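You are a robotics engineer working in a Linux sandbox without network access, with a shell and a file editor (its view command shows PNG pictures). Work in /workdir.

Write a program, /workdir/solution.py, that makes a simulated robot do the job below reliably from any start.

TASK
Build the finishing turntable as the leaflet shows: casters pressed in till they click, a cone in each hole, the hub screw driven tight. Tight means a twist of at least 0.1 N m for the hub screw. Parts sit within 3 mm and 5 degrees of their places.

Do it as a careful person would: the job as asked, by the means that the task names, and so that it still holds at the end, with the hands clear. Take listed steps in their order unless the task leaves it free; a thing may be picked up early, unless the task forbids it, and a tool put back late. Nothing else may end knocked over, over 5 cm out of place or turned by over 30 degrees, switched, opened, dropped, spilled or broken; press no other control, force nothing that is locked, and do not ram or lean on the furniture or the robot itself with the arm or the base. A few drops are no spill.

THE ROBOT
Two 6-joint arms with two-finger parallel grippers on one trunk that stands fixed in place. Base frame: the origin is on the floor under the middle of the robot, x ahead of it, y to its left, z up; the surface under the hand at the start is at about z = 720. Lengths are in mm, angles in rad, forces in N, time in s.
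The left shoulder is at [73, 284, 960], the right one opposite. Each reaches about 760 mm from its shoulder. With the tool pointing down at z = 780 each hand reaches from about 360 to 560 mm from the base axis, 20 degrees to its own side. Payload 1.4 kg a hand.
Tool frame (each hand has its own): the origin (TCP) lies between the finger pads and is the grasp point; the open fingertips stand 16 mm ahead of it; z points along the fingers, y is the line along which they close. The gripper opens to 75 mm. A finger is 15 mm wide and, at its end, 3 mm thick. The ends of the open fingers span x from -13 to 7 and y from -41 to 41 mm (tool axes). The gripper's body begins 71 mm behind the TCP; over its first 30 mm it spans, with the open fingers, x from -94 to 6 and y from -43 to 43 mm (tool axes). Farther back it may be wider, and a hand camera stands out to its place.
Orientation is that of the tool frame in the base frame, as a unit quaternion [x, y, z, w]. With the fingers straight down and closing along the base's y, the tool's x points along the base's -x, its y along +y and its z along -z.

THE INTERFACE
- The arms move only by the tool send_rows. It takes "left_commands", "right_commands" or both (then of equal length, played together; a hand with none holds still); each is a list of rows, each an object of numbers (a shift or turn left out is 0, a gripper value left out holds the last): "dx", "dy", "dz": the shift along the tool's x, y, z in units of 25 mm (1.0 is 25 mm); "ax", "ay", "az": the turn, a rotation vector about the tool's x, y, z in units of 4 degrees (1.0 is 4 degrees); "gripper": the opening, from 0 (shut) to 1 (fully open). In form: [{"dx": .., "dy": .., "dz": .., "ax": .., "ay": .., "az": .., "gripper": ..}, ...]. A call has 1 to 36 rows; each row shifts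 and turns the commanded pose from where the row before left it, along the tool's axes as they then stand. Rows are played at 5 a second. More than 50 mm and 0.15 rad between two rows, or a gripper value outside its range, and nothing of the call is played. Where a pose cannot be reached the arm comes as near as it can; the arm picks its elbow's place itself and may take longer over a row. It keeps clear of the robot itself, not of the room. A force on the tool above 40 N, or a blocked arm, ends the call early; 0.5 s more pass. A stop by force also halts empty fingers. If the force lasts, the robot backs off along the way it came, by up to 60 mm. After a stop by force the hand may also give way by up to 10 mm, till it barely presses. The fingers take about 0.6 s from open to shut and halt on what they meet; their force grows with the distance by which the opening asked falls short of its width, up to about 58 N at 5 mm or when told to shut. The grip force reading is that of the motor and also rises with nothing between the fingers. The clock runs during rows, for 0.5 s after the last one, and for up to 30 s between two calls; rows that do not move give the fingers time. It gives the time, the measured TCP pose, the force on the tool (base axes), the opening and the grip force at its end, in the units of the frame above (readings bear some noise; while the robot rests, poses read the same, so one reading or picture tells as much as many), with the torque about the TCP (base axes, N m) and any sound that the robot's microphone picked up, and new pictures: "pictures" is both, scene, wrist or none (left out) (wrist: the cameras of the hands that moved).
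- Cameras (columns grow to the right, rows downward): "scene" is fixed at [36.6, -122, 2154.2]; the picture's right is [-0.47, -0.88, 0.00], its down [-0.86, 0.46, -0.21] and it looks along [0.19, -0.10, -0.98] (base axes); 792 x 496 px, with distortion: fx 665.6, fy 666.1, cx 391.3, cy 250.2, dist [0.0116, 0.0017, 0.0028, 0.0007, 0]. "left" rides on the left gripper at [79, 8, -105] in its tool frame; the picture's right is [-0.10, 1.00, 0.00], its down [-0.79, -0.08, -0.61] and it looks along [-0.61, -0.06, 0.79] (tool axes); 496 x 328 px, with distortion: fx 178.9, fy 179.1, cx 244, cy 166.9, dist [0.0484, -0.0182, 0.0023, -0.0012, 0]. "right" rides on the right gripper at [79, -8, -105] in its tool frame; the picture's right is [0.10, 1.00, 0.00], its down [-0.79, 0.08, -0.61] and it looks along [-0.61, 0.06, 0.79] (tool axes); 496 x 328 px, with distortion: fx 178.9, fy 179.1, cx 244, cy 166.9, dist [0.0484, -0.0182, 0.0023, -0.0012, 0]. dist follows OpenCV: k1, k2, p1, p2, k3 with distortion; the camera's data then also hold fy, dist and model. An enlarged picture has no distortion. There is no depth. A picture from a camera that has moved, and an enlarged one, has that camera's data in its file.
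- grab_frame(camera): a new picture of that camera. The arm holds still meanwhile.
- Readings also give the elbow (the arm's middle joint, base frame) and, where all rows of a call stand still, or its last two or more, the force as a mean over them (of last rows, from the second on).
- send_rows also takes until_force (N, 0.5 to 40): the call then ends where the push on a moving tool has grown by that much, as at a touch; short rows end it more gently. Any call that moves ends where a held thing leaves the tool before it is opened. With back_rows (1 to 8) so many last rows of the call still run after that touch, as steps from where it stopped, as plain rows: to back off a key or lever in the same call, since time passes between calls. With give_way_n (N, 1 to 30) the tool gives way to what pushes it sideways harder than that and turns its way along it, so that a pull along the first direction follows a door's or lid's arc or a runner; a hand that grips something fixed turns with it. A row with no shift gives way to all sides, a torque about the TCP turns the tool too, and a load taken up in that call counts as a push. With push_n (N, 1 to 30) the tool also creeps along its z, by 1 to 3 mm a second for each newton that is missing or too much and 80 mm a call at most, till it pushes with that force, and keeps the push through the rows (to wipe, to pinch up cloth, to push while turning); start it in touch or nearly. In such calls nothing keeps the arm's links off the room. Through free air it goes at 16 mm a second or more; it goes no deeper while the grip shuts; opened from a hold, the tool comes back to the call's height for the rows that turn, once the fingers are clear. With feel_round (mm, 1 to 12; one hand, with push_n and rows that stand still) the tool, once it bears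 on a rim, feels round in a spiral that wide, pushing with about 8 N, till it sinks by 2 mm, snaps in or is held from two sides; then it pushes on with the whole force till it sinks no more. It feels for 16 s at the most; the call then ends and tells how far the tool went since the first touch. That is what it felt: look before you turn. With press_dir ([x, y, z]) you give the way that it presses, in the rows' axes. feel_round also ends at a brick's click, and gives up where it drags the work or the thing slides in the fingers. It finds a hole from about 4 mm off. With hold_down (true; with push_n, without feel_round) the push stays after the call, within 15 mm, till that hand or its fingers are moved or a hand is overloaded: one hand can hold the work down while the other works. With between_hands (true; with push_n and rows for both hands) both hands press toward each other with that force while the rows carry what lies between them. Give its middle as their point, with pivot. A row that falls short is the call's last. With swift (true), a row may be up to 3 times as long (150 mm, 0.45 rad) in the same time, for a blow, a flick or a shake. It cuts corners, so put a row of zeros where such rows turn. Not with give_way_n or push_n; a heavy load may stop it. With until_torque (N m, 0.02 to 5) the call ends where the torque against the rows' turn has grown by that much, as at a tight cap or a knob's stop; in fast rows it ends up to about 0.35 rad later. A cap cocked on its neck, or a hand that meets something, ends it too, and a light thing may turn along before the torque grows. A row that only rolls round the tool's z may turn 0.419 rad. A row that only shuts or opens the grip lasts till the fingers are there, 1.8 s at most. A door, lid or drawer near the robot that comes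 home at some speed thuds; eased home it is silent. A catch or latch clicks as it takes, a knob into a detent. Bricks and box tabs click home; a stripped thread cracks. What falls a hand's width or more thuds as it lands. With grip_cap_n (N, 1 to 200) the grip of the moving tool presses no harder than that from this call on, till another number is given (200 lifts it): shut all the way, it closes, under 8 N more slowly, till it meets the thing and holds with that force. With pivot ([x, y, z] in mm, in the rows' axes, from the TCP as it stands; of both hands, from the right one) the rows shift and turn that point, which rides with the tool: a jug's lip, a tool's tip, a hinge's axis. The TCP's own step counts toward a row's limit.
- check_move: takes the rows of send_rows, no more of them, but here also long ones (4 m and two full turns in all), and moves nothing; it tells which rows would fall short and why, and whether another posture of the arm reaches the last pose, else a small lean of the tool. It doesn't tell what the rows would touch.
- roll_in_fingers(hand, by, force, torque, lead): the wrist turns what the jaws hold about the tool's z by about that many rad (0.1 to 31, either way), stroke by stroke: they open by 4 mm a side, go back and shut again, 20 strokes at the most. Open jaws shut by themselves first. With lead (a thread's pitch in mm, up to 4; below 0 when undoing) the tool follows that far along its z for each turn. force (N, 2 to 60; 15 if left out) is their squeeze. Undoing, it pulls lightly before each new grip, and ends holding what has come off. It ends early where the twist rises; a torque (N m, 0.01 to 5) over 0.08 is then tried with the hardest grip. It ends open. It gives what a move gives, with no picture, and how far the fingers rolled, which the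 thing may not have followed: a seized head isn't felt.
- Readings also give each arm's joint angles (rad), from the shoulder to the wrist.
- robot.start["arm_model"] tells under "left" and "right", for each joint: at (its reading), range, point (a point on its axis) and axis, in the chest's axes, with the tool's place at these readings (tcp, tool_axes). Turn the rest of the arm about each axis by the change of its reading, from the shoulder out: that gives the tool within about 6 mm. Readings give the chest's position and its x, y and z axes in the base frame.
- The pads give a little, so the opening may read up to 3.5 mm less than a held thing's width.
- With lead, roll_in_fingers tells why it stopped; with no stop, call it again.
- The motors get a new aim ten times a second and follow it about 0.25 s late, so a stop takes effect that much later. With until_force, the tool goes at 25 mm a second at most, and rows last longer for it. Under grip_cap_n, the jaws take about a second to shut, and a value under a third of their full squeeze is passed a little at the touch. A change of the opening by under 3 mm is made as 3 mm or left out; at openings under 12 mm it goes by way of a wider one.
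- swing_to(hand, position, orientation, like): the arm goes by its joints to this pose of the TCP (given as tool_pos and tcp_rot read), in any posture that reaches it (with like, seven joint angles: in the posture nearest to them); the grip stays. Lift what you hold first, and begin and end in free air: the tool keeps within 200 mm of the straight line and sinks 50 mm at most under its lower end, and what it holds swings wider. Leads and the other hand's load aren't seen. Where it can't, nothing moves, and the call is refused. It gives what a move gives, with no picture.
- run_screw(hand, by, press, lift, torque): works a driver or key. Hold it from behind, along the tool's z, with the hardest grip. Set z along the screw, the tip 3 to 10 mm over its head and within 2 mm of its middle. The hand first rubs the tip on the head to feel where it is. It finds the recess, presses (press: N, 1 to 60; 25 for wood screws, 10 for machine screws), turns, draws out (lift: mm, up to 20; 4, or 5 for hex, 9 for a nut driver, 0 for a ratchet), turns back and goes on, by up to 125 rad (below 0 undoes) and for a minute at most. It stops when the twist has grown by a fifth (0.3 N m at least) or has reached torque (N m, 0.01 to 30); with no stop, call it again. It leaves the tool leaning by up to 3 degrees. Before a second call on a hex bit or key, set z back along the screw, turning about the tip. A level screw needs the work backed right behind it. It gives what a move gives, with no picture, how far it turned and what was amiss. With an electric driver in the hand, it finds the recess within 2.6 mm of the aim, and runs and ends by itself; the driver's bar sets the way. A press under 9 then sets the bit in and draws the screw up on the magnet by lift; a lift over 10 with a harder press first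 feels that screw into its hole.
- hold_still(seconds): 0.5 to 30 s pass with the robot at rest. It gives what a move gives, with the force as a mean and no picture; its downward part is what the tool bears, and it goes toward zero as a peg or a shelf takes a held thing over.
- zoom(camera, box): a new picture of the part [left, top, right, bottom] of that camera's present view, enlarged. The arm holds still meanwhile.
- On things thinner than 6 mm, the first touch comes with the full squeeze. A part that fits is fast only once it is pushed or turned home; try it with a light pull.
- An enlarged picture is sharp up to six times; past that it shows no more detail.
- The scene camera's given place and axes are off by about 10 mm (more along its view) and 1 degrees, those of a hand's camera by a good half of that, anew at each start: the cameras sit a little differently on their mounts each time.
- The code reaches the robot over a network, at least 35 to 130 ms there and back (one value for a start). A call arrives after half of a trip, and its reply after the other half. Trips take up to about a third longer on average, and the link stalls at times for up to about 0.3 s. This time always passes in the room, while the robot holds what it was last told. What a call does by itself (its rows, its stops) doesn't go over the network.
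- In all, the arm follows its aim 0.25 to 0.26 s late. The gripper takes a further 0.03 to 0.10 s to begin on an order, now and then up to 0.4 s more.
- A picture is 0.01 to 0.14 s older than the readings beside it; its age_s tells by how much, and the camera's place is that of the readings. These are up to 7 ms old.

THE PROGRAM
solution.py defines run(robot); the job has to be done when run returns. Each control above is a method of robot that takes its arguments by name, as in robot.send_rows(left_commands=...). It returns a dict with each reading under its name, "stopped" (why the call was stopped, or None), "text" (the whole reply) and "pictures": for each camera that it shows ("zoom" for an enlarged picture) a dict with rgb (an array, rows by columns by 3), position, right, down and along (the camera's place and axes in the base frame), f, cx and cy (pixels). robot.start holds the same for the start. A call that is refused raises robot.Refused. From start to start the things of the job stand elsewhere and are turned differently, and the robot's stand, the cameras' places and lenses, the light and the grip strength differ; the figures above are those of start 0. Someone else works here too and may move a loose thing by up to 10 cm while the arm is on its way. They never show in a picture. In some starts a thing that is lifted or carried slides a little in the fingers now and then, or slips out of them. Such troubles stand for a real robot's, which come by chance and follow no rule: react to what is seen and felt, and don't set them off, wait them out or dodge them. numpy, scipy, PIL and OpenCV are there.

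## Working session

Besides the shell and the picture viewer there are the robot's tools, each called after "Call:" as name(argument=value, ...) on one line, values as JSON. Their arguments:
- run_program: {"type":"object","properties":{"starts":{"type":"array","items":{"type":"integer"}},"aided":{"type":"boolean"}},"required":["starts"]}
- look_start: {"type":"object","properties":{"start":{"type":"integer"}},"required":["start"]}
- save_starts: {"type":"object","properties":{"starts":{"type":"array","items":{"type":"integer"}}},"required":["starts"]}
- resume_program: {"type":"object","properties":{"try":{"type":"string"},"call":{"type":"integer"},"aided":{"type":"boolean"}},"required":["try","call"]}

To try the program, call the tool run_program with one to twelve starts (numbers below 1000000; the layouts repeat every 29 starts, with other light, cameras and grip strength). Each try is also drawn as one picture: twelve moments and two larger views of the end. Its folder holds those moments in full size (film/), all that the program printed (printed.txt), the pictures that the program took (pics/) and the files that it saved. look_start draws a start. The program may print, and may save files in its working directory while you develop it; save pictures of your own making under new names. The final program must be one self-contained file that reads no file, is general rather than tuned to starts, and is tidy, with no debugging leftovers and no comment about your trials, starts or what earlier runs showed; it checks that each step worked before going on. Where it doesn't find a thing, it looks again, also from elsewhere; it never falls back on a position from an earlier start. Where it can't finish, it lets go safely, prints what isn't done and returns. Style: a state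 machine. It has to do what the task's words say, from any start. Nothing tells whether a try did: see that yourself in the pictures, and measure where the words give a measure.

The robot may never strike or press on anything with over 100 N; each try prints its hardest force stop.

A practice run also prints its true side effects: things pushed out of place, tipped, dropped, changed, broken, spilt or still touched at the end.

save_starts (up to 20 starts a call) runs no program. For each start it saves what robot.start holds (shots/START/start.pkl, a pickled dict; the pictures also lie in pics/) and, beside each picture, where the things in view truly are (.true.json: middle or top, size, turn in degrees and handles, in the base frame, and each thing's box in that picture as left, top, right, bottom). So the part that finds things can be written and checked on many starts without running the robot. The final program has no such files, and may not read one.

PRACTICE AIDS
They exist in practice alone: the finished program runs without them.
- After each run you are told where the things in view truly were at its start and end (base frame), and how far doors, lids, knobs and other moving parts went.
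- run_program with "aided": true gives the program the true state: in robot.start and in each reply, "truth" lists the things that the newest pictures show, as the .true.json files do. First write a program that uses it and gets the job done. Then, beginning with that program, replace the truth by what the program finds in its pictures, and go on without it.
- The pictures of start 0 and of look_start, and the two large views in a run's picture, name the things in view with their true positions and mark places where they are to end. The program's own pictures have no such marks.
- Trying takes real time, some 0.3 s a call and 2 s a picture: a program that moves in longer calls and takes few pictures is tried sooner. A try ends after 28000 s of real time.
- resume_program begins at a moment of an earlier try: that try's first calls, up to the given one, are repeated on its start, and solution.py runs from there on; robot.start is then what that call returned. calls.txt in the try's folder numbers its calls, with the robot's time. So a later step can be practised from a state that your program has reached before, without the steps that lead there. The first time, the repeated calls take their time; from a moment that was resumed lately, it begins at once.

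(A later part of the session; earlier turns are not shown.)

View /workdir/view/a.png

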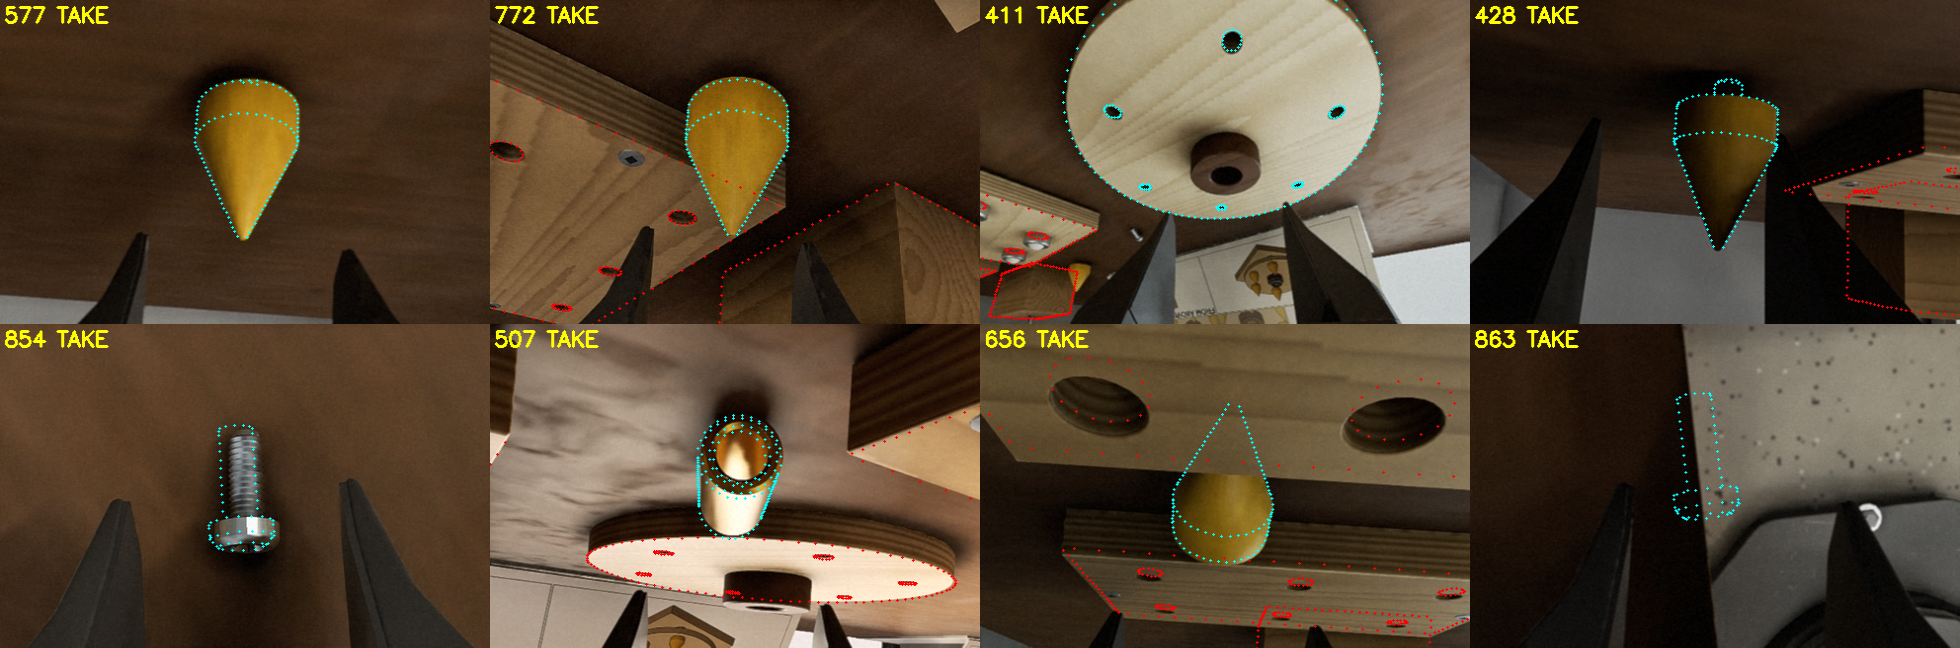

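```bash
cd /workdir && wc -l src/* && cat src/g_arm.py
```

```text
   160 src/a_geometry.py
   265 src/c_view.py
   302 src/d_shapes.py
   171 src/e_calibration.py
   187 src/f_plates.py
   224 src/g_arm.py
   230 src/h_scene.py
   199 src/i_parts.py
   152 src/j_pilot.py
   241 src/k_hand.py
   230 src/l_cell.py
   107 src/m_plan.py
   643 src/n_job.py
  3111 total
# ---------------------------------------------------------------- moving an arm

class Trouble(Exception):
    """A step didn't work out; the text says what was seen or felt."""


class NoWay(Trouble):
    """A move wasn't begun, as there is no way for it."""


def read_pose(reply, hand):
    T = placed(np.eye(4), reply[f"{hand}_tool_pos"])
    T[:3, :3] = Rotation.from_quat(reply[f"{hand}_tcp_rot"]).as_matrix()
    return T


def row_between(A, B):
    """The row that takes the commanded pose from A to B."""
    step = step_between(np.eye(4), inverse(A) @ B)
    return dict(zip(("ax", "ay", "az", "dx", "dy", "dz"), np.r_[np.degrees(step[:3]) / 4, step[3:] / 25].tolist()))


def eased(span):
    """Fractions of a move that starts and ends gently; span is its length in full-speed rows."""
    count = int(np.ceil(max(1.5 * span, 2.2 * np.sqrt(span), 1)))
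    return (1 - np.cos(np.pi * np.arange(1, count + 1) / count)) / 2


def straight(A, B, pace=40.0):
    """Poses, one to a row, on the straight way from A to B."""
    step = step_between(A, B)
    return np.array([nudged(A, part * step) for part in eased(max(length(step[3:]) / pace, length(step[:3]) / 0.12))])


class Arm:
    """One arm. Friction leaves each joint short of its order by a lag, and a force on the tool bends
    the soft joints; the orders make up for both."""

    LEAST_LAG = np.array([0.008, 0.0055, 0.008, 0.011, 0.013, 0.0125])
    LAG_BY_TORQUE = np.array([0, 0.0018, 0.0012, 0.0045, 0.010, 0])
    DROOP = np.array([0, 0.00055, 0.0002, 0, 0, 0])
    STIFFNESS = np.array([100.0, 100.0, 115.0, 13.0, 13.0, 13.0])
    FULL_OPENING = 75.0
    LIFT, STEERING = 1, [1, 3, 4]

    def __init__(self, robot, hand, calibration):
        self.robot, self.hand, self.side, self.calibration = robot, hand, SIDES[hand], calibration
        self.lens = robot.start["pictures"][hand]
        self.held, self.sounds = None, []
        self.read(robot.start)
        self.order, self.anchored = self.q, False

    def read(self, reply):
        self.reply = reply
        self.q = np.delete(reply[f"{self.hand}_joint angles"], 2)
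        self.opening, self.twist = reply[f"{self.hand}_grip_width"], reply[f"{self.hand}_ft_torque"][2]
        self.sounds += [reply["heard"]] if reply.get("heard") else []

    def jacobian(self, q, point):
        """How a point (tool axes) turns and shifts with each joint, one joint to a row."""
        points, axes, tool = joint_frames(self.side, q)
        return np.concatenate([axes, np.cross(axes, carry(tool, np.array([point], float)) - points)], -1)

    def torques(self, q, force, point):
        """Joint torques (N m) that exert a force (base axes) at a point (tool axes)."""
        return 1e-3 * self.jacobian(q, point)[..., 3:] @ force

    def bearing(self, q):
        """Joint torques that bear the held thing."""
        return self.torques(q, [0, 0, self.held.shape.weight], self.held.middle) if self.held else np.zeros(6)

    def strain(self, q):
        """How far the orders must lie from the joints to hold them still, and by how much friction makes them lag."""
        weight, bearing = gravity_torques(*joint_frames(self.side, q)), self.bearing(q)
        return bearing / self.STIFFNESS - self.DROOP * weight, self.LEAST_LAG + self.LAG_BY_TORQUE * abs(weight - bearing)

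    def sag(self, q):
        return -self.calibration.values[self.hand][6:12] * self.bearing(q)

    def play(self, q):
        return np.tanh((self.order - q - self.strain(q)[0]) / 0.004)

    def tool(self, q, play=0.0):
        return self.calibration.tool(self.hand, q + self.sag(q), play)

    @property
    def pose(self):
        return self.tool(self.q, self.play(self.q))

    def joints(self, T):
        q = self.calibration.joints(self.hand, T)
        return q - self.sag(q)

    def swing(self, q):
        T = forward(self.side, q)
        self.read(self.robot.swing_to(hand=self.hand, position=place(T).tolist(), like=np.insert(q, 2, 0).tolist(),
                                      orientation=Rotation.from_matrix(T[:3, :3]).as_quat().tolist()))
        self.order, self.anchored = q, True

    def reorder(self, order):
        """Give a nearby order outright. Rows only shift the last command, which strays from the orders
        after a stop and when the arm is nearly straight."""
        try:
            self.swing(np.clip(order, JOINT_LOW, JOINT_HIGH))
        except self.robot.Refused:
            self.anchored = True
            self.send([order] * 2, lenient=False)

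    def anchor(self):
        if not self.anchored:
            self.reorder(self.order)

    def rows(self, orders):
        rows, last = [], self.order
        for order in orders:
            step = step_between(forward(self.side, last), forward(self.side, order))
            count = int(max(length(step[3:]) / 47, length(step[:3]) / 0.143)) + 1
            poses = forward(self.side, np.linspace(last, order, count + 1))
            rows += [row_between(A, B) for A, B in zip(poses, poses[1:])]
            last = order
        return rows

    def send(self, orders, opening=None, lenient=True):
        """Play joint orders, one to a row. A stop that isn't by force or by a loss may pass where
        the arm has all but arrived; a laden arm's orders lie well above it."""
        orders = np.clip(orders, JOINT_LOW, JOINT_HIGH)
        rows = self.rows(orders)
        if opening is not None:
            rows[0]["gripper"] = float(np.clip(opening / self.FULL_OPENING, 0, 1))
        for first in range(0, len(rows), 36):
            self.read(self.robot.send_rows(**{f"{self.hand}_commands": rows[first:first + 36]}))
            reasons = [value for key, value in self.reply.items() if value and (key == "stopped" or "out of reach" in key)]
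            if reasons:
                self.order, self.anchored = self.q + self.strain(self.q)[0], False
                short = place(forward(self.side, orders[-1])) - place(forward(self.side, self.q))
                if lenient and length(short[:2]) < 30 and -30 < short[2] < 80 \
                        and not any(words in reasons[0] for words in ("force", "left the tool")):
                    return self.anchor()
                raise Trouble(f"the {self.hand} arm was stopped: {reasons[0]}")
        self.order = orders[-1]

    def orders_along(self, path):
        """Orders that take the joints truly along a path of joint angles."""
        slack, first = self.calibration.slack(self.hand), self.strain(self.q)[0]
        held, order, orders = self.q - slack * self.play(self.q), self.order - first, []
        for q, strain, lag in zip(path, *self.strain(np.array(path))):
            moving, sense = abs(q - held) > 0.0006, np.sign(q - held)
            if not orders:
                orders.append(np.where(moving, held + 0.8 * (lag + slack) * sense, order) + first)
            order, held = np.where(moving, q + (lag + slack) * sense, order), np.where(moving, q, held)
            orders.append(order + strain)
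        return orders

    def follow(self, path, opening=None, still=2):
        self.anchor()
        orders = self.orders_along(path)
        self.send(orders + orders[-1:] * still, opening)

    def move(self, T, pace=40.0, opening=None, still=2):
        poses = straight(self.pose, T, pace)
        path = self.joints(poses).clip(JOINT_LOW, JOINT_HIGH)
        if length(place(self.tool(path)) - place(poses)).max() > 5:
            raise NoWay(f"the {self.hand} arm doesn't reach far enough")
        self.follow(path, opening, still)

    def rest(self, rows=1, opening=None):
        self.anchor()
        self.send([self.order] * rows, opening)

    def relax(self):
        """Take the strain out of the joints where they stand."""
        self.reorder(self.q + self.strain(self.q)[0])

    def creep(self, step, rows=1, share=1.0):
        """Move some joints by a small step, allowing for a share of their lag, or for as much as they are
        already taut. The other joints are eased, so that friction holds them."""
        self.anchor()
        strain, lag = self.strain(self.q)
        gap, sense = self.order - self.q - strain, np.sign(step)
        taut = sense * (gap * sense).clip(share * lag, 2.2 * lag) + self.calibration.slack(self.hand) * (sense - self.play(self.q))
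        start = self.q + strain + np.where(sense == 0, gap.clip(-0.5 * lag, 0.5 * lag), taut)
        self.send(start + np.outer(np.r_[np.linspace(0, 1, rows + 1)[rows < 2:], 1, 1], step))

    def steer(self, target, point, tolerances, rounds=5):
        """Bring a point of the tool to a target by the shoulder's lift and two joints of the wrist,
        till the share of each is within its tolerance (mm)."""
        for _ in range(rounds):
            J, step = self.jacobian(self.q, point)[self.STEERING, 3:], np.zeros(6)
            needed = np.linalg.solve(J @ J.T + 100 * np.eye(3), J @ (target - place(self.pose @ shift(*point))))
            step[self.STEERING] = np.where(abs(needed) * length(J) > tolerances, needed.clip(-0.04, 0.04), 0)
            if not step.any():
                break
            self.creep(step, share=0.7)

    def sinking(self, point):
        """The way that a point of the tool goes for each mm that the shoulder alone sinks it, and the shoulder's turn for that."""
        way = self.jacobian(self.q, point)[self.LIFT, 3:]
        return way / -way[2], 1 / -way[2]

    def sink(self, point, depth, beyond=0.0, rows=4):
        """Lower a point of the tool by the shoulder alone, which keeps truly to its arc, and turn it that much (rad) beyond."""
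        self.creep(np.eye(6)[self.LIFT] * (self.sinking(point)[1] * depth + beyond), rows)

    def press(self, force, point, seconds=1.0):
        """Push with a force (base axes) at a point of the tool that already bears on something."""
        strain = self.torques(self.q, np.array(force, float), point) / self.STIFFNESS
        self.send(self.order + np.outer(np.r_[eased(5 * seconds / 1.5), 1], strain))

    def look(self, target, radius):
        """An enlarged picture of the surroundings of a point."""
        camera = self.pose @ inverse(self.calibration.tool_in_camera(self.hand))
        local = carry(inverse(camera), np.array([target], float))[0]
        size = np.array(self.lens["rgb"].shape[1::-1])
        half = np.clip(self.lens["f"] * radius / local[2], size[1] / 12, size[1] / 2) * size / size[1]
        middle = np.clip(local[:2] / local[2] * self.lens["f"] + [self.lens["cx"], self.lens["cy"]], half, size - half)
        return self.picture(np.r_[middle - half, middle + half])

    def picture(self, box):
        picture = self.robot.zoom(camera=self.hand, box=[float(edge) for edge in box])["pictures"]["zoom"]
        shown = picture_pose(picture) @ inverse(self.calibration.nominal[self.hand])
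        q = self.q if length(place(shown) - place(forward(self.side, self.q))) < 1.5 else joints_for(self.side, shown)
        view = View(picture, self.hand, q + self.sag(q), self.play(q), self.opening)
        self.calibration.locate(view)
        return view
```

```bash
cd /workdir && cat src/n_job.py
```

```text
# ---------------------------------------------------------------- the job, as a state machine

class State(Enum):
    SURVEY = auto()
    CHOOSE = auto()
    SEARCH = auto()
    EXAMINE = auto()
    PLAN = auto()
    TAKE = auto()
    CARRY = auto()
    SET_DOWN = auto()
    INSERT = auto()
    STRAIGHTEN = auto()
    CLICK = auto()
    CHECK = auto()
    REVIEW = auto()
    FETCH_DRIVER = auto()
    SEAT_BIT = auto()
    DRIVE = auto()
    RETURN_DRIVER = auto()
    FINISH = auto()
    RECOVER = auto()
    GIVE_UP = auto()
    DONE = auto()


def leaflet(scene):
    """All seats, in the leaflet's order."""
    return ([Seat(scene, CASTER, BASE, (*hole, 11), 10, 10) for hole in BASE.holes]
            + [Seat(scene, SLEEVE, BASE, (0, 0, 21), 46), Seat(scene, PLATTER, BASE, (0, 0, 35), 32)]
            + [Seat(scene, CONE, PLATTER, (*hole, 4), 8, 8) for hole in PLATTER.holes]
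            + [Seat(scene, WASHER, PLATTER, (0, 0, 28.4), 3.6), Seat(scene, SCREW, PLATTER, (0, 0, 28), 9.4, 9.4)])


class Job:
    """Each state is a method of the same name that does one step, checks it, and gives the next state.
    Trouble in any of them leads to RECOVER."""

    PECKS = np.array([[(0, 0), (0, 0), (0, 0), (1, 0), (-1, 0), (0, 1), (0, -1)],
                      [(0, 0), (0, 0), (2, 0), (-2, 0), (1, 1), (-1, -1), (0, 0)],
                      [(0, 0), (1, -1), (-1, 1), (0, 2), (0, -2), (3, 0), (-3, 0)]])
    ABOVE_ALL = TABLE + 96
    BORE, THREAD, TIGHT = 5.5, 6.6, 0.35
    MOST_TROUBLES, MOST_STATES, MOST_SETBACKS, MOST_SECONDS = 45, 500, 6, 3600

    def __init__(self, robot):
        self.robot, self.cell = robot, Cell(robot)
        self.scene = self.cell.scene
        self.steps, self.filled = leaflet(self.scene), []
        self.cones, (self.washer, self.screw) = self.steps[-8:-2], self.steps[-2:]
        self.arm = self.part = self.move = self.unchecked = self.driver_home = None
        self.places, self.setbacks, self.last_seen = [], [], np.array([450.0, -100.0, TABLE])
        self.states = self.troubles = self.sweeps = self.searches = self.attempts = self.detours = self.drives = self.reviews_due = 0
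        self.tight = self.quitting = False
        self.driven = 0.0

    def run(self, state=State.SURVEY):
        while state is not State.DONE:
            self.states += 1
            state = self.step(State.GIVE_UP if self.is_spent() and not self.quitting else state)
        missing = [f"{count} {shape.name}(s) not fitted" for shape, count in Counter(seat.shape for seat in self.free).items()]
        missing += ["the hub screw isn't tight"] * (not self.tight)
        missing += ["the driver isn't back in its block"] * self.driver_is_out
        print("Not done: " + "; ".join(missing) if missing else "The turntable is built.")

    def step(self, state):
        try:
            return getattr(self, state.name.lower())()
        except Exception as trouble:
            print(f"{state.name}: {trouble}")
            self.troubles += 1
            if self.troubles > self.MOST_TROUBLES + 12:
                return State.DONE
            if state in (State.EXAMINE, State.PLAN, State.TAKE):
                self.setbacks.append(self.part.middle)
            if state in (State.TAKE, State.INSERT, State.SET_DOWN, State.FETCH_DRIVER, State.DRIVE):
                self.arm.shunned.append(self.arm.q)
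            return State.RECOVER

    def is_spent(self):
        seconds = max(arm.reply["time_s"] for arm in self.cell.arms.values())
        return self.troubles > self.MOST_TROUBLES or self.states > self.MOST_STATES or seconds > self.MOST_SECONDS

    @property
    def free(self):
        return [seat for seat in self.steps if seat not in self.filled]

    @property
    def seats(self):
        """The free seats of the leaflet's present step."""
        return [seat for seat in self.free if seat.shape is self.free[0].shape]

    @property
    def wanted(self):
        return Counter(seat.shape for seat in self.free if seat.shape is not PLATTER)

    @property
    def driver_is_out(self):
        return self.driver_home is not None and DRIVER not in self.scene.fixtures

    def use(self, arm):
        self.arm = arm
        self.cell.make_way(arm)
        return arm

    def setbacks_at(self, part):
        return sum(length(part.middle - place) < 20 for place in self.setbacks)

    def fill(self, seat):
        """Count a seat as filled, and make a fresh start for the next one."""
        self.filled += [seat] * (seat not in self.filled)
        self.scene.fitted += [seat] * (seat not in self.scene.fitted and seat.shape is not PLATTER)
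        self.searches = self.detours = 0
        for arm in self.cell.arms.values():
            arm.shunned = []

    def unfill(self, seat, offset=None):
        """Count the part at a seat, or off it by a pose in the seat's axes, as a loose one again."""
        print(f"the {seat.shape.name} doesn't sit in its place")
        self.filled = [other for other in self.filled if other is not seat]
        self.scene.fitted.remove(seat)
        self.part = Thing(seat.shape, seat.pose if offset is None else seat.pose @ offset, 2.0)
        self.scene.loose.append(self.part)

    def miss(self, part):
        """Note that a part is gone from where it was, so that the search for it begins there."""
        self.last_seen = part.middle * [1, 1, 0] + [0, 0, TABLE]
        self.places.insert(0, self.last_seen)

    def notice(self, views, near, radius):
        """Find the loose parts round a point. A cone that stands in one of the mounted platter's holes isn't loose."""
        self.cell.notice(views, self.wanted, near, radius)
        if self.cell.level_of(PLATTER) == TABLE:
            return
        for part in [part for part in self.scene.loose if part.shape is CONE and tilt_of(part.pose) < 6]:
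            foot = place(inverse(self.scene.fixtures[PLATTER].pose) @ part.pose)
            if abs(length(foot[:2]) - length(PLATTER.holes[0])) < 4 and abs(foot[2] - self.cones[0].foot[2]) < 3.5:
                self.scene.loose.remove(part)
                for seat in self.cones:
                    if length(seat.middle - part.middle) < 8:
                        self.fill(seat)

    # ------------------------------------------------------------ finding parts

    def survey(self):
        cell = self.cell
        if self.sweeps == 3:
            return State.GIVE_UP
        self.sweeps += 1
        for arm in cell.arms.values():
            arm.swing(arm.parked)
        cell.calibrate(cell.sweep(12 * (self.sweeps - 1)))
        cell.place_fixtures()
        if any(shape not in self.scene.fixtures for shape in (BASE, PLATTER, DRIVER)):
            return State.SURVEY
        cell.study_base()
        cell.place_fixtures()
        cell.notice(cell.survey, self.wanted, np.array([200.0, -130.0, TABLE]), 720, 0.15)
        cell.survey = None
        return State.CHOOSE

    def choose(self):
        things = [*self.scene.loose, *self.scene.fixtures.values()] if self.free else []
        parts = [part for part in things if part.shape is self.free[0].shape and self.setbacks_at(part) < self.MOST_SETBACKS]
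        if self.reviews_due and not any(part.shape is CONE for part in parts):
            return State.REVIEW
        if not self.free:
            return State.FINISH if self.tight else State.FETCH_DRIVER
        if not parts:
            return State.GIVE_UP if self.free[0].shape is PLATTER else State.SEARCH

        def difficulty(part):
            nearest = min((length(other.middle - part.middle) for other in self.scene.loose if other is not part), default=99)
            return 3 * self.setbacks_at(part) + (tilt_of(part.pose) > 20) + (nearest < 50) - part.agreement

        self.part = min(parts, key=difficulty)
        return State.EXAMINE

    def search(self):
        """Look closely at the next place where a missing part may lie: first where one was lost, then all over."""
        if not self.places:
            if self.searches == 2:
                return State.GIVE_UP
            self.searches, self.setbacks = self.searches + 1, []
            spots = grid([280, 450, 620], np.arange(-700, 420, 170) + 60 * self.searches, [TABLE])
            self.places = [spot for spot in spots if self.scene.crowded_round(spot, 70) < 1]
        self.places.sort(key=lambda spot: length(spot - self.last_seen))
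        target = self.places.pop(0)
        try:
            views = [self.cell.sight(target, 290, 170, slant=10 + 12 * (self.searches // 2))]
        except NoWay:
            return State.SEARCH
        views += [self.cell.arms[views[0].hand].look(spot, 80) for spot in target + grid([-60, 60], [-60, 60], [0])]
        self.notice(views, target, 150)
        return State.CHOOSE

    def examine(self):
        """Look closely at the chosen part and its neighbours. In front of the leaflet or the wall, a part may
        not stand out; the hand that takes it then has to bear out the earlier sighting."""
        cell, part, filled = self.cell, self.part, len(self.filled)
        if part.shape is PLATTER:
            if not cell.track(PLATTER, cell.sight(part.middle, 280, 130, slant=15), 10):
                cell.refind(PLATTER)
            return State.PLAN
        found = self.find_again(part)
        if len(self.filled) > filled:
            return State.CHOOSE
        if found:
            self.part = found
            return State.PLAN
        if part.agreement > 0.6 and self.setbacks_at(part) < 2 and self.scene.crowded_round(part.middle, 30):
            self.scene.loose.append(part)
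            return State.PLAN
        self.setbacks += [part.middle] * 2
        if part.agreement < 0.5:
            return State.CHOOSE
        self.miss(part)
        return State.SEARCH

    def find_again(self, part):
        """A part as close views show it, or None. One view will do if it stands upright where it was expected."""
        views = []
        for slant in (28, 12):
            views.append(self.cell.sight(part.middle, 170, 55, slant=slant, unlike=views, apart=30, skip=[part, *self.scene.loose]))
            if len(views) == 2 or tilt_of(part.pose) < 5 and not self.setbacks_at(part):
                self.notice(views, part.middle, 60)
                found = min((other for other in self.scene.loose if other.shape is part.shape),
                            key=lambda other: length(other.middle - part.middle), default=None)
                gap = length(found.middle - part.middle) if found else np.inf
                if gap < 5 and tilt_of(found.pose) < 3 and found.agreement > 0.6:
                    break
        return found if gap < 30 else None

    def plan(self):
        cell, part = self.cell, self.part
        for desperate in (False, True):
            takings = {arm: arm.takings(part, desperate) for arm in cell.arms.values()}
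            self.move = plan_move(cell, part, takings, self.seats, 5 * self.detours)
            if self.move and self.move.cost < DEAD_END:
                return State.TAKE
        raise Trouble(f"no hand can move the {part.shape.name} at {part.middle.round()}")

    # ------------------------------------------------------------ moving parts

    def take(self):
        arm, part, move = self.use(self.move.arm), self.part, self.move
        if part.shape is not PLATTER:
            part.pose = move.taking @ move.grasp
        offset = place(move.taking @ shift(*arm.FINGERTIPS)) - part.middle
        arm.hover(move.taking, 30, 40, arm.widest(move.taking, part, move.opening))
        self.cell.follow_part(arm, part)
        arm.move(placed(move.taking, part.middle + offset + [0, 0, 3]) @ shift(*-arm.FINGERTIPS), 10)
        self.cell.follow_part(arm, part)
        arm.steer(part.middle + offset, arm.FINGERTIPS, (0.9, 0.8, 1.2))
        if length(place(arm.pose @ shift(*arm.FINGERTIPS)) - part.middle - offset) > 4.5:
            raise Trouble(f"the fingers don't get round the {part.shape.name}")
        arm.grip(part)
        self.attempts = 0
        if part.shape is SCREW and length(arm.foot - place(self.screw.pose)) < 8:
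            return State.STRAIGHTEN
        arm.lift(30)
        return State.CARRY

    def carry(self):
        """Bring the held part over a free seat, or over a free spot of the table, as suits the way it is held."""
        cell, arm = self.cell, self.use(self.arm)
        support = arm.inspect()
        part, ways = Thing(arm.held.shape, arm.pose @ arm.held.pose), {arm: arm.holding()}
        tries = 0 if support < 0.3 else 1 if support < 0.53 and part.shape is CONE else len(self.PECKS)
        if self.attempts < tries and not self.quitting:
            self.move = plan_move(cell, part, ways, self.seats, 5 * self.detours + 4)
        else:
            self.move = cheapest(detours(cell, part, ways, self.seats))
        self.move = self.move or plan_shedding(cell, arm)
        seat = self.move.seat
        if seat is None:
            arm.hover(self.move.setting, 30, 50)
            return State.SET_DOWN
        planned, plate = seat.middle, self.scene.fixtures[seat.plate]
        arm.hover(self.move.setting, seat.entry + 22, max(seat.entry + 22, self.ABOVE_ALL - seat.pose[2, 3]))
        if part.shape is PLATTER:
            view = cell.sight(plate.middle, 320, 130, slant=58, skip=[plate])
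            there = cell.fit_plate(BASE, view, 8).support > 0.4
        else:
            view = arm.look(plate.middle, 130)
            there = cell.track(seat.plate, view, 10, 12)
        if not there:
            self.use(arm).park()
            cell.refind(seat.plate)
            return State.CARRY
        if part.shape is CONE and len(self.seats) > 1 and cone_votes(view, seat.pose) > 0.6:
            self.fill(seat)
            return State.CARRY
        return State.INSERT if length(seat.middle - planned) < 14 else State.CARRY

    def set_down(self):
        arm = self.arm
        goal = self.move.setting @ arm.held.pose
        arm.approach(goal)
        arm.sink_to(goal[2, 3] - 3)
        self.part = arm.let_go()
        self.detours += 1
        if self.part.shape is PLATTER:
            self.cell.place_plate(PLATTER, self.part.pose)
        else:
            self.part.agreement = 2.0
            self.scene.loose.append(self.part)
        arm.rise(30, 25)
        return State.GIVE_UP if self.quitting else State.CHOOSE

    def insert(self):
        """Aim by sight, feel for the hole, and lower the part into it. Each touch beside the hole tells the rim's
        true height, and so sharpens the aim; at the hub, the part is set beside the hole first on purpose."""
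        arm, seat = self.arm, self.move.seat
        pecks = self.PECKS[self.attempts] * (2.2 if seat.shape is WASHER else 1.3)
        pecks = np.r_[[(0, 7)], pecks] if seat in (self.washer, self.screw) else pecks
        across = unit(arm.pose[:3, 1] * [1, 1, 0])
        offsets = pecks @ [np.cross(across, [0, 0, 1]), across]
        self.attempts += 1
        arm.sounds, touch = [], None
        arm.approach(shift(*offsets[0]) @ seat.mouth)
< truncated lines 322-335 >
...     continue
            if depth < (1.0 if touch else 4.0):
                touch = self.learn_from_touch(seat)
            arm.sink_to((touch or rim) + arm.HOVER, rows=2)
        raise Trouble(f"the {seat.shape.name} didn't go into its seat")

    def lower(self, seat, touch):
        """Lower the held part, and tell whether it has gone in far enough to be let go. A touch is the rim's felt height."""
        if self.arm.lower_into(seat.pose, 4) < (seat.entry - 12 if seat.shape is SLEEVE else 4):
            return True
        return touch is not None and seat.shape in (CASTER, CONE) and self.arm.foot[2] < touch - 3

    def start_screw(self, rim):
        """Feel for the post's hole with the screw, whose tip stays in the washer's bore below that rim;
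        tells whether it stands deep enough to be let go."""
        arm, point = self.arm, place(self.arm.held.pose)
        arm.relax()
        way, spot = arm.sinking(point)[0], np.r_[arm.foot[:2], rim - self.BORE]
        against = unit(way * [-1, -1, 0])
        for along, across in ((1, 0), (1, 1), (1, -1), (2, 0), (0, 1), (0, -1), (1, 0)):
            if arm.foot[2] < rim - self.BORE - 1.8:
                break
            arm.steer(spot + along * against + across * np.cross(against, [0, 0, 1]) - 4 * way, point, (0.7, 0.35, 0.35), 3)
            arm.sink_to(spot[2], 0.022, 6)
            arm.relax()
        return arm.foot[2] < rim - 4

    def straighten(self):
        """Set the screw upright where it leans in the washer, and start it anew; drawn out, it would lift the washer."""
        arm = self.arm
        arm.sink_to(arm.foot[2], 0.022)
        arm.relax()
        rim = arm.foot[2] + self.BORE
        arm.move(arm.upright_at(placed(self.screw.pose, arm.foot + [0, 0, 2])), 6)
        if self.start_screw(rim):
            return self.release(self.screw)
        arm.lift(30)
        return State.CARRY

    def follow_seat(self, seat):
        """Follow a seat's plate with the holding hand's camera, unless the held platter hides it."""
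        return seat.shape is PLATTER or self.cell.track(seat.plate, self.arm.look(self.scene.fixtures[seat.plate].middle, 130))

    def learn_from_touch(self, seat):
        """See how the held part, which stands on the seat's rim, lies to the seat; gives the height of its foot."""
        self.arm.inspect()
        if seat.shape is PLATTER:
            self.cell.relate_platter(self.arm, seat.foot[2] + seat.entry)
        elif self.follow_seat(seat):
            self.arm.touch_at(seat.mouth[2, 3])
        return self.arm.foot[2]

    def release(self, seat):
        arm, self.unchecked = self.arm, seat
        part = arm.let_go()
        if seat.shape is PLATTER:
            self.cell.place_plate(PLATTER, placed(part.pose, [*place(part.pose)[:2], self.cell.MOUNTED]))
            self.scene.fitted = [other for other in self.scene.fitted if other.shape is SLEEVE]
        else:
            self.scene.fitted.append(seat)
        arm.rise(30, 25)
        return State.CLICK if seat.shape is CASTER else State.CHECK

    def click(self):
        """Press a caster home with the shut fingertips, harder and harder till it clicks."""
        seat = self.unchecked
        for _ in range(3):
            if self.has_clicked():
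                break
            push = cheapest(plan_push(arm, place(seat.pose @ shift(z=CASTER.height + 2))) for arm in self.cell.arms.values())
            arm = self.use(push.arm)
            arm.hover(push.pose, 12, 16, 0)
            if not self.cell.track(BASE, arm.look(self.scene.fixtures[BASE].middle, 130), 8):
                self.cell.refind(BASE)
                return State.CLICK
            top, way = place(seat.pose @ shift(z=CASTER.height + 2)), arm.sinking(arm.FINGERTIPS)[0]
            arm.move(placed(push.pose, top - arm.HOVER * way) @ shift(*-arm.FINGERTIPS), 12)
            arm.steer(top - arm.HOVER * way, arm.FINGERTIPS, (4.0, 0.8, 0.6))
            arm.sink(arm.FINGERTIPS, place(arm.pose @ shift(*arm.FINGERTIPS))[2] - top[2], 0.012)
            for force in (12, 6, 6, 6):
                if not self.has_clicked() and place(arm.pose @ shift(*arm.FINGERTIPS))[2] > top[2] - 9:
                    arm.press([0, 0, -force], arm.FINGERTIPS, force / 12)
            arm.relax()
            arm.rise(25, 25)
        return self.conclude(self.has_clicked())

    def has_clicked(self):
        return any("snap" in arm.sounds for arm in self.cell.arms.values())

    def check(self):
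        """See that the part just set in sits in its place."""
        cell, seat, platter = self.cell, self.unchecked, self.scene.fixtures[PLATTER]
        if seat.shape is PLATTER:
            if not cell.track(PLATTER, cell.sight(seat.middle, 260, 130, slant=20, skip=[platter]), 6):
                cell.refind(PLATTER)
            return self.conclude(True)
        if seat.shape is CONE:
            view, self.reviews_due = self.arm.look(platter.middle, 130), 3
            if cell.track(PLATTER, view, 8) and cone_votes(view, seat.pose) > 0.3:
                return self.conclude(True)
            self.conclude(True)
            return State.REVIEW
        (offset,) = cell.look_into([seat])
        return self.conclude(seat.holds(offset), offset)

    def conclude(self, filled, offset=None):
        """Count the seat just worked on as filled, or its part as a loose one again, which may have been seen off it."""
        seat, self.unchecked = self.unchecked, None
        for arm in self.cell.arms.values():
            arm.sounds = []
        if filled:
            self.fill(seat)
            return State.CHOOSE
        self.unfill(seat, offset)
        return State.EXAMINE if offset is None else State.PLAN

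    def review(self):
        """See which of the platter's holes truly have their cones."""
        self.reviews_due -= 1
        for seat, offset in zip(self.cones, self.cell.look_into(self.cones)):
            if seat.holds(offset) and seat not in self.filled:
                self.fill(seat)
            elif not seat.holds(offset) and seat in self.filled:
                self.unfill(seat, offset)
        self.reviews_due = 0
        return State.CHOOSE

    # ------------------------------------------------------------ the hub screw

    @property
    def screw_pose(self):
        return self.screw.pose @ shift(z=-self.driven)

    @property
    def screw_top(self):
        return self.screw_pose @ shift(z=SCREW.height)

    def fetch_driver(self):
        driver = self.scene.fixtures[DRIVER]
        self.move = cheapest(move for arm in self.cell.arms.values()
                             for move in plan_driving(arm, driver_takings(arm, driver), place(self.screw_top)))
        if self.move is None:
            print("no hand can bring the driver to the screw")
            return State.GIVE_UP
        arm = self.use(self.move.arm)
        arm.travel(arm.joints(self.move.taking @ shift(z=-DRIVER.APPROACH)), self.move.opening)
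        fit = fit_pose(DRIVER, driver.pose, [arm.look(driver.middle + [0, 0, 20], 130)], spread_matrix((1, 1, 5), (3, 3, 2)), (6, 3, 1.5, 1))
        if fit.support < 0.3:
            self.cell.refind_driver()
            raise Trouble("the driver wasn't in front of the hand")
        driver.pose = fit.pose
        T = driver.pose @ inverse(self.move.grasp)
        arm.move(T, 15)
        arm.steer(place(T), (0, 0, 0), 1.2)
        self.driver_home = driver.pose
        arm.grip(driver)
        arm.move(raised(arm.pose, DRIVER.DRAW), 10)
        return State.SEAT_BIT

    def seat_bit(self):
        """Lower the bit into the screw's recess, watched from two sides by the other hand. Each miss tells how far
        the bit drifts on its way down."""
        cell, arm = self.cell, self.use(self.arm)
        self.drives += 1
        move = cheapest(plan_driving(arm, arm.holding(), place(self.screw_top)))
        if move is None or self.drives > 5:
            return State.GIVE_UP
        arm.hover(move.setting, 22, 26)
        posts = []
        for _ in range(2):
            posts.append(cell.sight(place(self.screw_top), 220, 130, slant=65, unlike=posts, apart=70, skip=[self.screw]))
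        if cell.fit_plate(PLATTER, posts[-1], 8, 6).support < 0.3:
            self.use(arm).park()
            cell.refind(PLATTER)
            return State.SEAT_BIT
        top, posts, drift, landing = self.screw_top, [view.q for view in posts], np.zeros(2), None
        for look in range(30):
            posts.reverse()
            miss = self.watch_bit(posts, 6 if look else 16) - place(top)
            if miss[2] < -1.4 and length(miss[:2]) < 2.0:
                return State.DRIVE
            if landing is None and miss[2] < 11:
                landing = (miss + arm.sinking(place(arm.held.pose))[0] * max(miss[2], 0))[:2] + drift
                if length(landing) < 1.4:
                    arm.sink_to(top[2, 3] - 4)
                    arm.relax()
                    arm.press([0, 0, -5], place(arm.held.pose), 0.8)
                    continue
            elif landing is not None:
                drift = (drift + 0.5 * (miss[:2] - landing).clip(-2, 2)).clip(-2, 2)
            if miss[2] < 2:
                arm.relax()
                arm.sink_to(top[2, 3] + arm.HOVER)
            arm.aim(shift(*-drift) @ top, 0.7)
            landing = None
        raise Trouble("the bit didn't go into the recess")

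    def watch_bit(self, posts, span):
        """The place of the bit's tip, up to a span (mm) off its reckoned one, as seen from some joint angles of the other arm."""
        arm, watcher, views = self.arm, self.cell.other(self.arm), []
        for q in posts:
            if abs(q - watcher.q).max() > 0.05:
                watcher.travel(q)
            views.append(watcher.look(place(self.screw_top) + [0, 0, 45], 75))
            if pin(views[-1], HEAD, self.screw_pose, [(WASHER, self.washer.pose)]) < 0.3:
                raise Trouble("the screw's head isn't to be seen")
        arm.read(watcher.reply)
        tip, support = find_bit(views, arm.pose @ arm.held.pose, span)
        if support < 0.35:
            raise Trouble("the driver's bit isn't to be seen")
        arm.held.pose = inverse(arm.pose) @ tip
        return place(tip)

    def drive(self):
        """Press the driver, which starts it, and follow the screw down till it resists or the clutch clicks."""
        arm, point = self.arm, place(self.arm.held.pose)
        start, arm.sounds = arm.foot[2], []
        down = arm.joints(raised(arm.pose, -0.3)) - arm.joints(arm.pose)
        arm.relax()
        arm.press([0, 0, -15], point, 1.0)
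        idle = arm.twist
        for spell in range(42):
            arm.send([arm.order + down * (spell < 20)] * 4)
            resists = "click" in arm.sounds or abs(arm.twist - idle) > self.TIGHT
            if resists:
                break
            if spell in (23, 31):
                arm.press([0, 0, -2.5], point, 0.5)
        arm.relax()
        self.driven = float(np.clip(self.driven + start - arm.foot[2], 0, self.THREAD))
        self.tight = resists and self.driven > self.THREAD / 2
        arm.move(raised(arm.pose, 22), 8)
        return State.RETURN_DRIVER if self.tight else State.SEAT_BIT

    def return_driver(self):
        """Feel for the block's hole with the bit, first by sight and then in ever wider rings, and lower the driver into it."""
        arm = self.use(self.arm)
        mouth = placed(self.driver_home, [*place(self.driver_home)[:2], TABLE + BLOCK.thickness])
        arm.hover(mouth @ inverse(arm.held.pose), 12, 25)
        for tried, offset in enumerate(np.r_[np.zeros((4, 3)), ring(5, 0, 6), ring(10, 0, 11), ring(15, 0, 16)]):
            arm.aim(shift(*offset) @ mouth, 1.0)
            arm.sink_to(mouth[2, 3] - 20)
            if arm.foot[2] < mouth[2, 3] - 3 and arm.lower_into(raised(mouth, -30), 10) < 16:
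                self.use(arm).move(arm.upright_at(placed(mouth, [*arm.foot[:2], DRIVER.REST - 2])), 10)
                break
            if tried < 3:
                self.cell.relate_bit(arm, mouth)
            mouth[2, 3] = max(mouth[2, 3], arm.foot[2])
            arm.sink_to(mouth[2, 3] + 2 * arm.HOVER)
        if arm.foot[2] > DRIVER.REST + 25:
            raise Trouble("the bit didn't go into the block")
        arm.let_go(arm.FULL_OPENING)
        self.scene.set_fixture(DRIVER, self.driver_home)
        self.reviews_due = 3
        arm.move(arm.pose @ shift(z=-DRIVER.APPROACH), 15)
        return State.GIVE_UP if self.quitting else State.CHOOSE

    # ------------------------------------------------------------ endings

    def finish(self):
        """Take the hands clear."""
        for arm in self.cell.arms.values():
            self.use(arm).park()
        return State.DONE

    def recover(self):
        """Find out what the hands still hold, lift them clear, and take up the job where it makes sense."""
        if self.cell.survey is not None:
            return State.GIVE_UP if self.quitting else State.SURVEY
        for arm in self.cell.arms.values():
            arm.rest(2)
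            if arm.has_lost():
                lost, arm.held = Thing(arm.held.shape, arm.pose @ arm.held.pose), None
                print(f"the {lost.shape.name} has slipped out of the {arm.hand} hand")
                self.miss(lost)
                if lost.shape is PLATTER:
                    self.scene.set_fixture(PLATTER, placed(np.eye(4), self.last_seen))
            lowest = min(arm.pose[2, 3], arm.foot[2] + 15 if arm.held else np.inf)
            if lowest < self.ABOVE_ALL:
                arm.relax()
                arm.rest(3, None if arm.held else max(arm.opening, self.move.opening if self.move else 0))
                arm.lift(self.ABOVE_ALL + 10 - lowest)
        if self.quitting or self.driver_is_out and not self.arm.held:
            return State.GIVE_UP
        if self.arm and self.arm.held:
            if self.arm.held.shape is DRIVER:
                return State.RETURN_DRIVER if self.tight else State.SEAT_BIT
            return State.CARRY
        if self.unchecked:
            return State.CLICK if self.unchecked.shape is CASTER else State.CHECK
        return State.CHOOSE

    def give_up(self):
        """Put down what is held: in its place or on a free spot, and failing that, gently where it is."""
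        if not self.quitting:
            self.quitting, self.troubles = True, self.MOST_TROUBLES
        arm = self.arm
        if arm and arm.held:
            if self.troubles < self.MOST_TROUBLES + 6:
                return State.RETURN_DRIVER if arm.held.shape is DRIVER else State.CARRY
            points = np.concatenate(arm.held.shape.hulls(arm.pose @ arm.held.pose))
            arm.follow(arm.joints(straight(arm.pose, raised(arm.pose, (self.scene.ground_at(points) - points[:, 2]).max()), 10)))
            arm.let_go(arm.FULL_OPENING)
            arm.rise(60)
        return State.FINISH


def run(robot):
    Job(robot).run()
```

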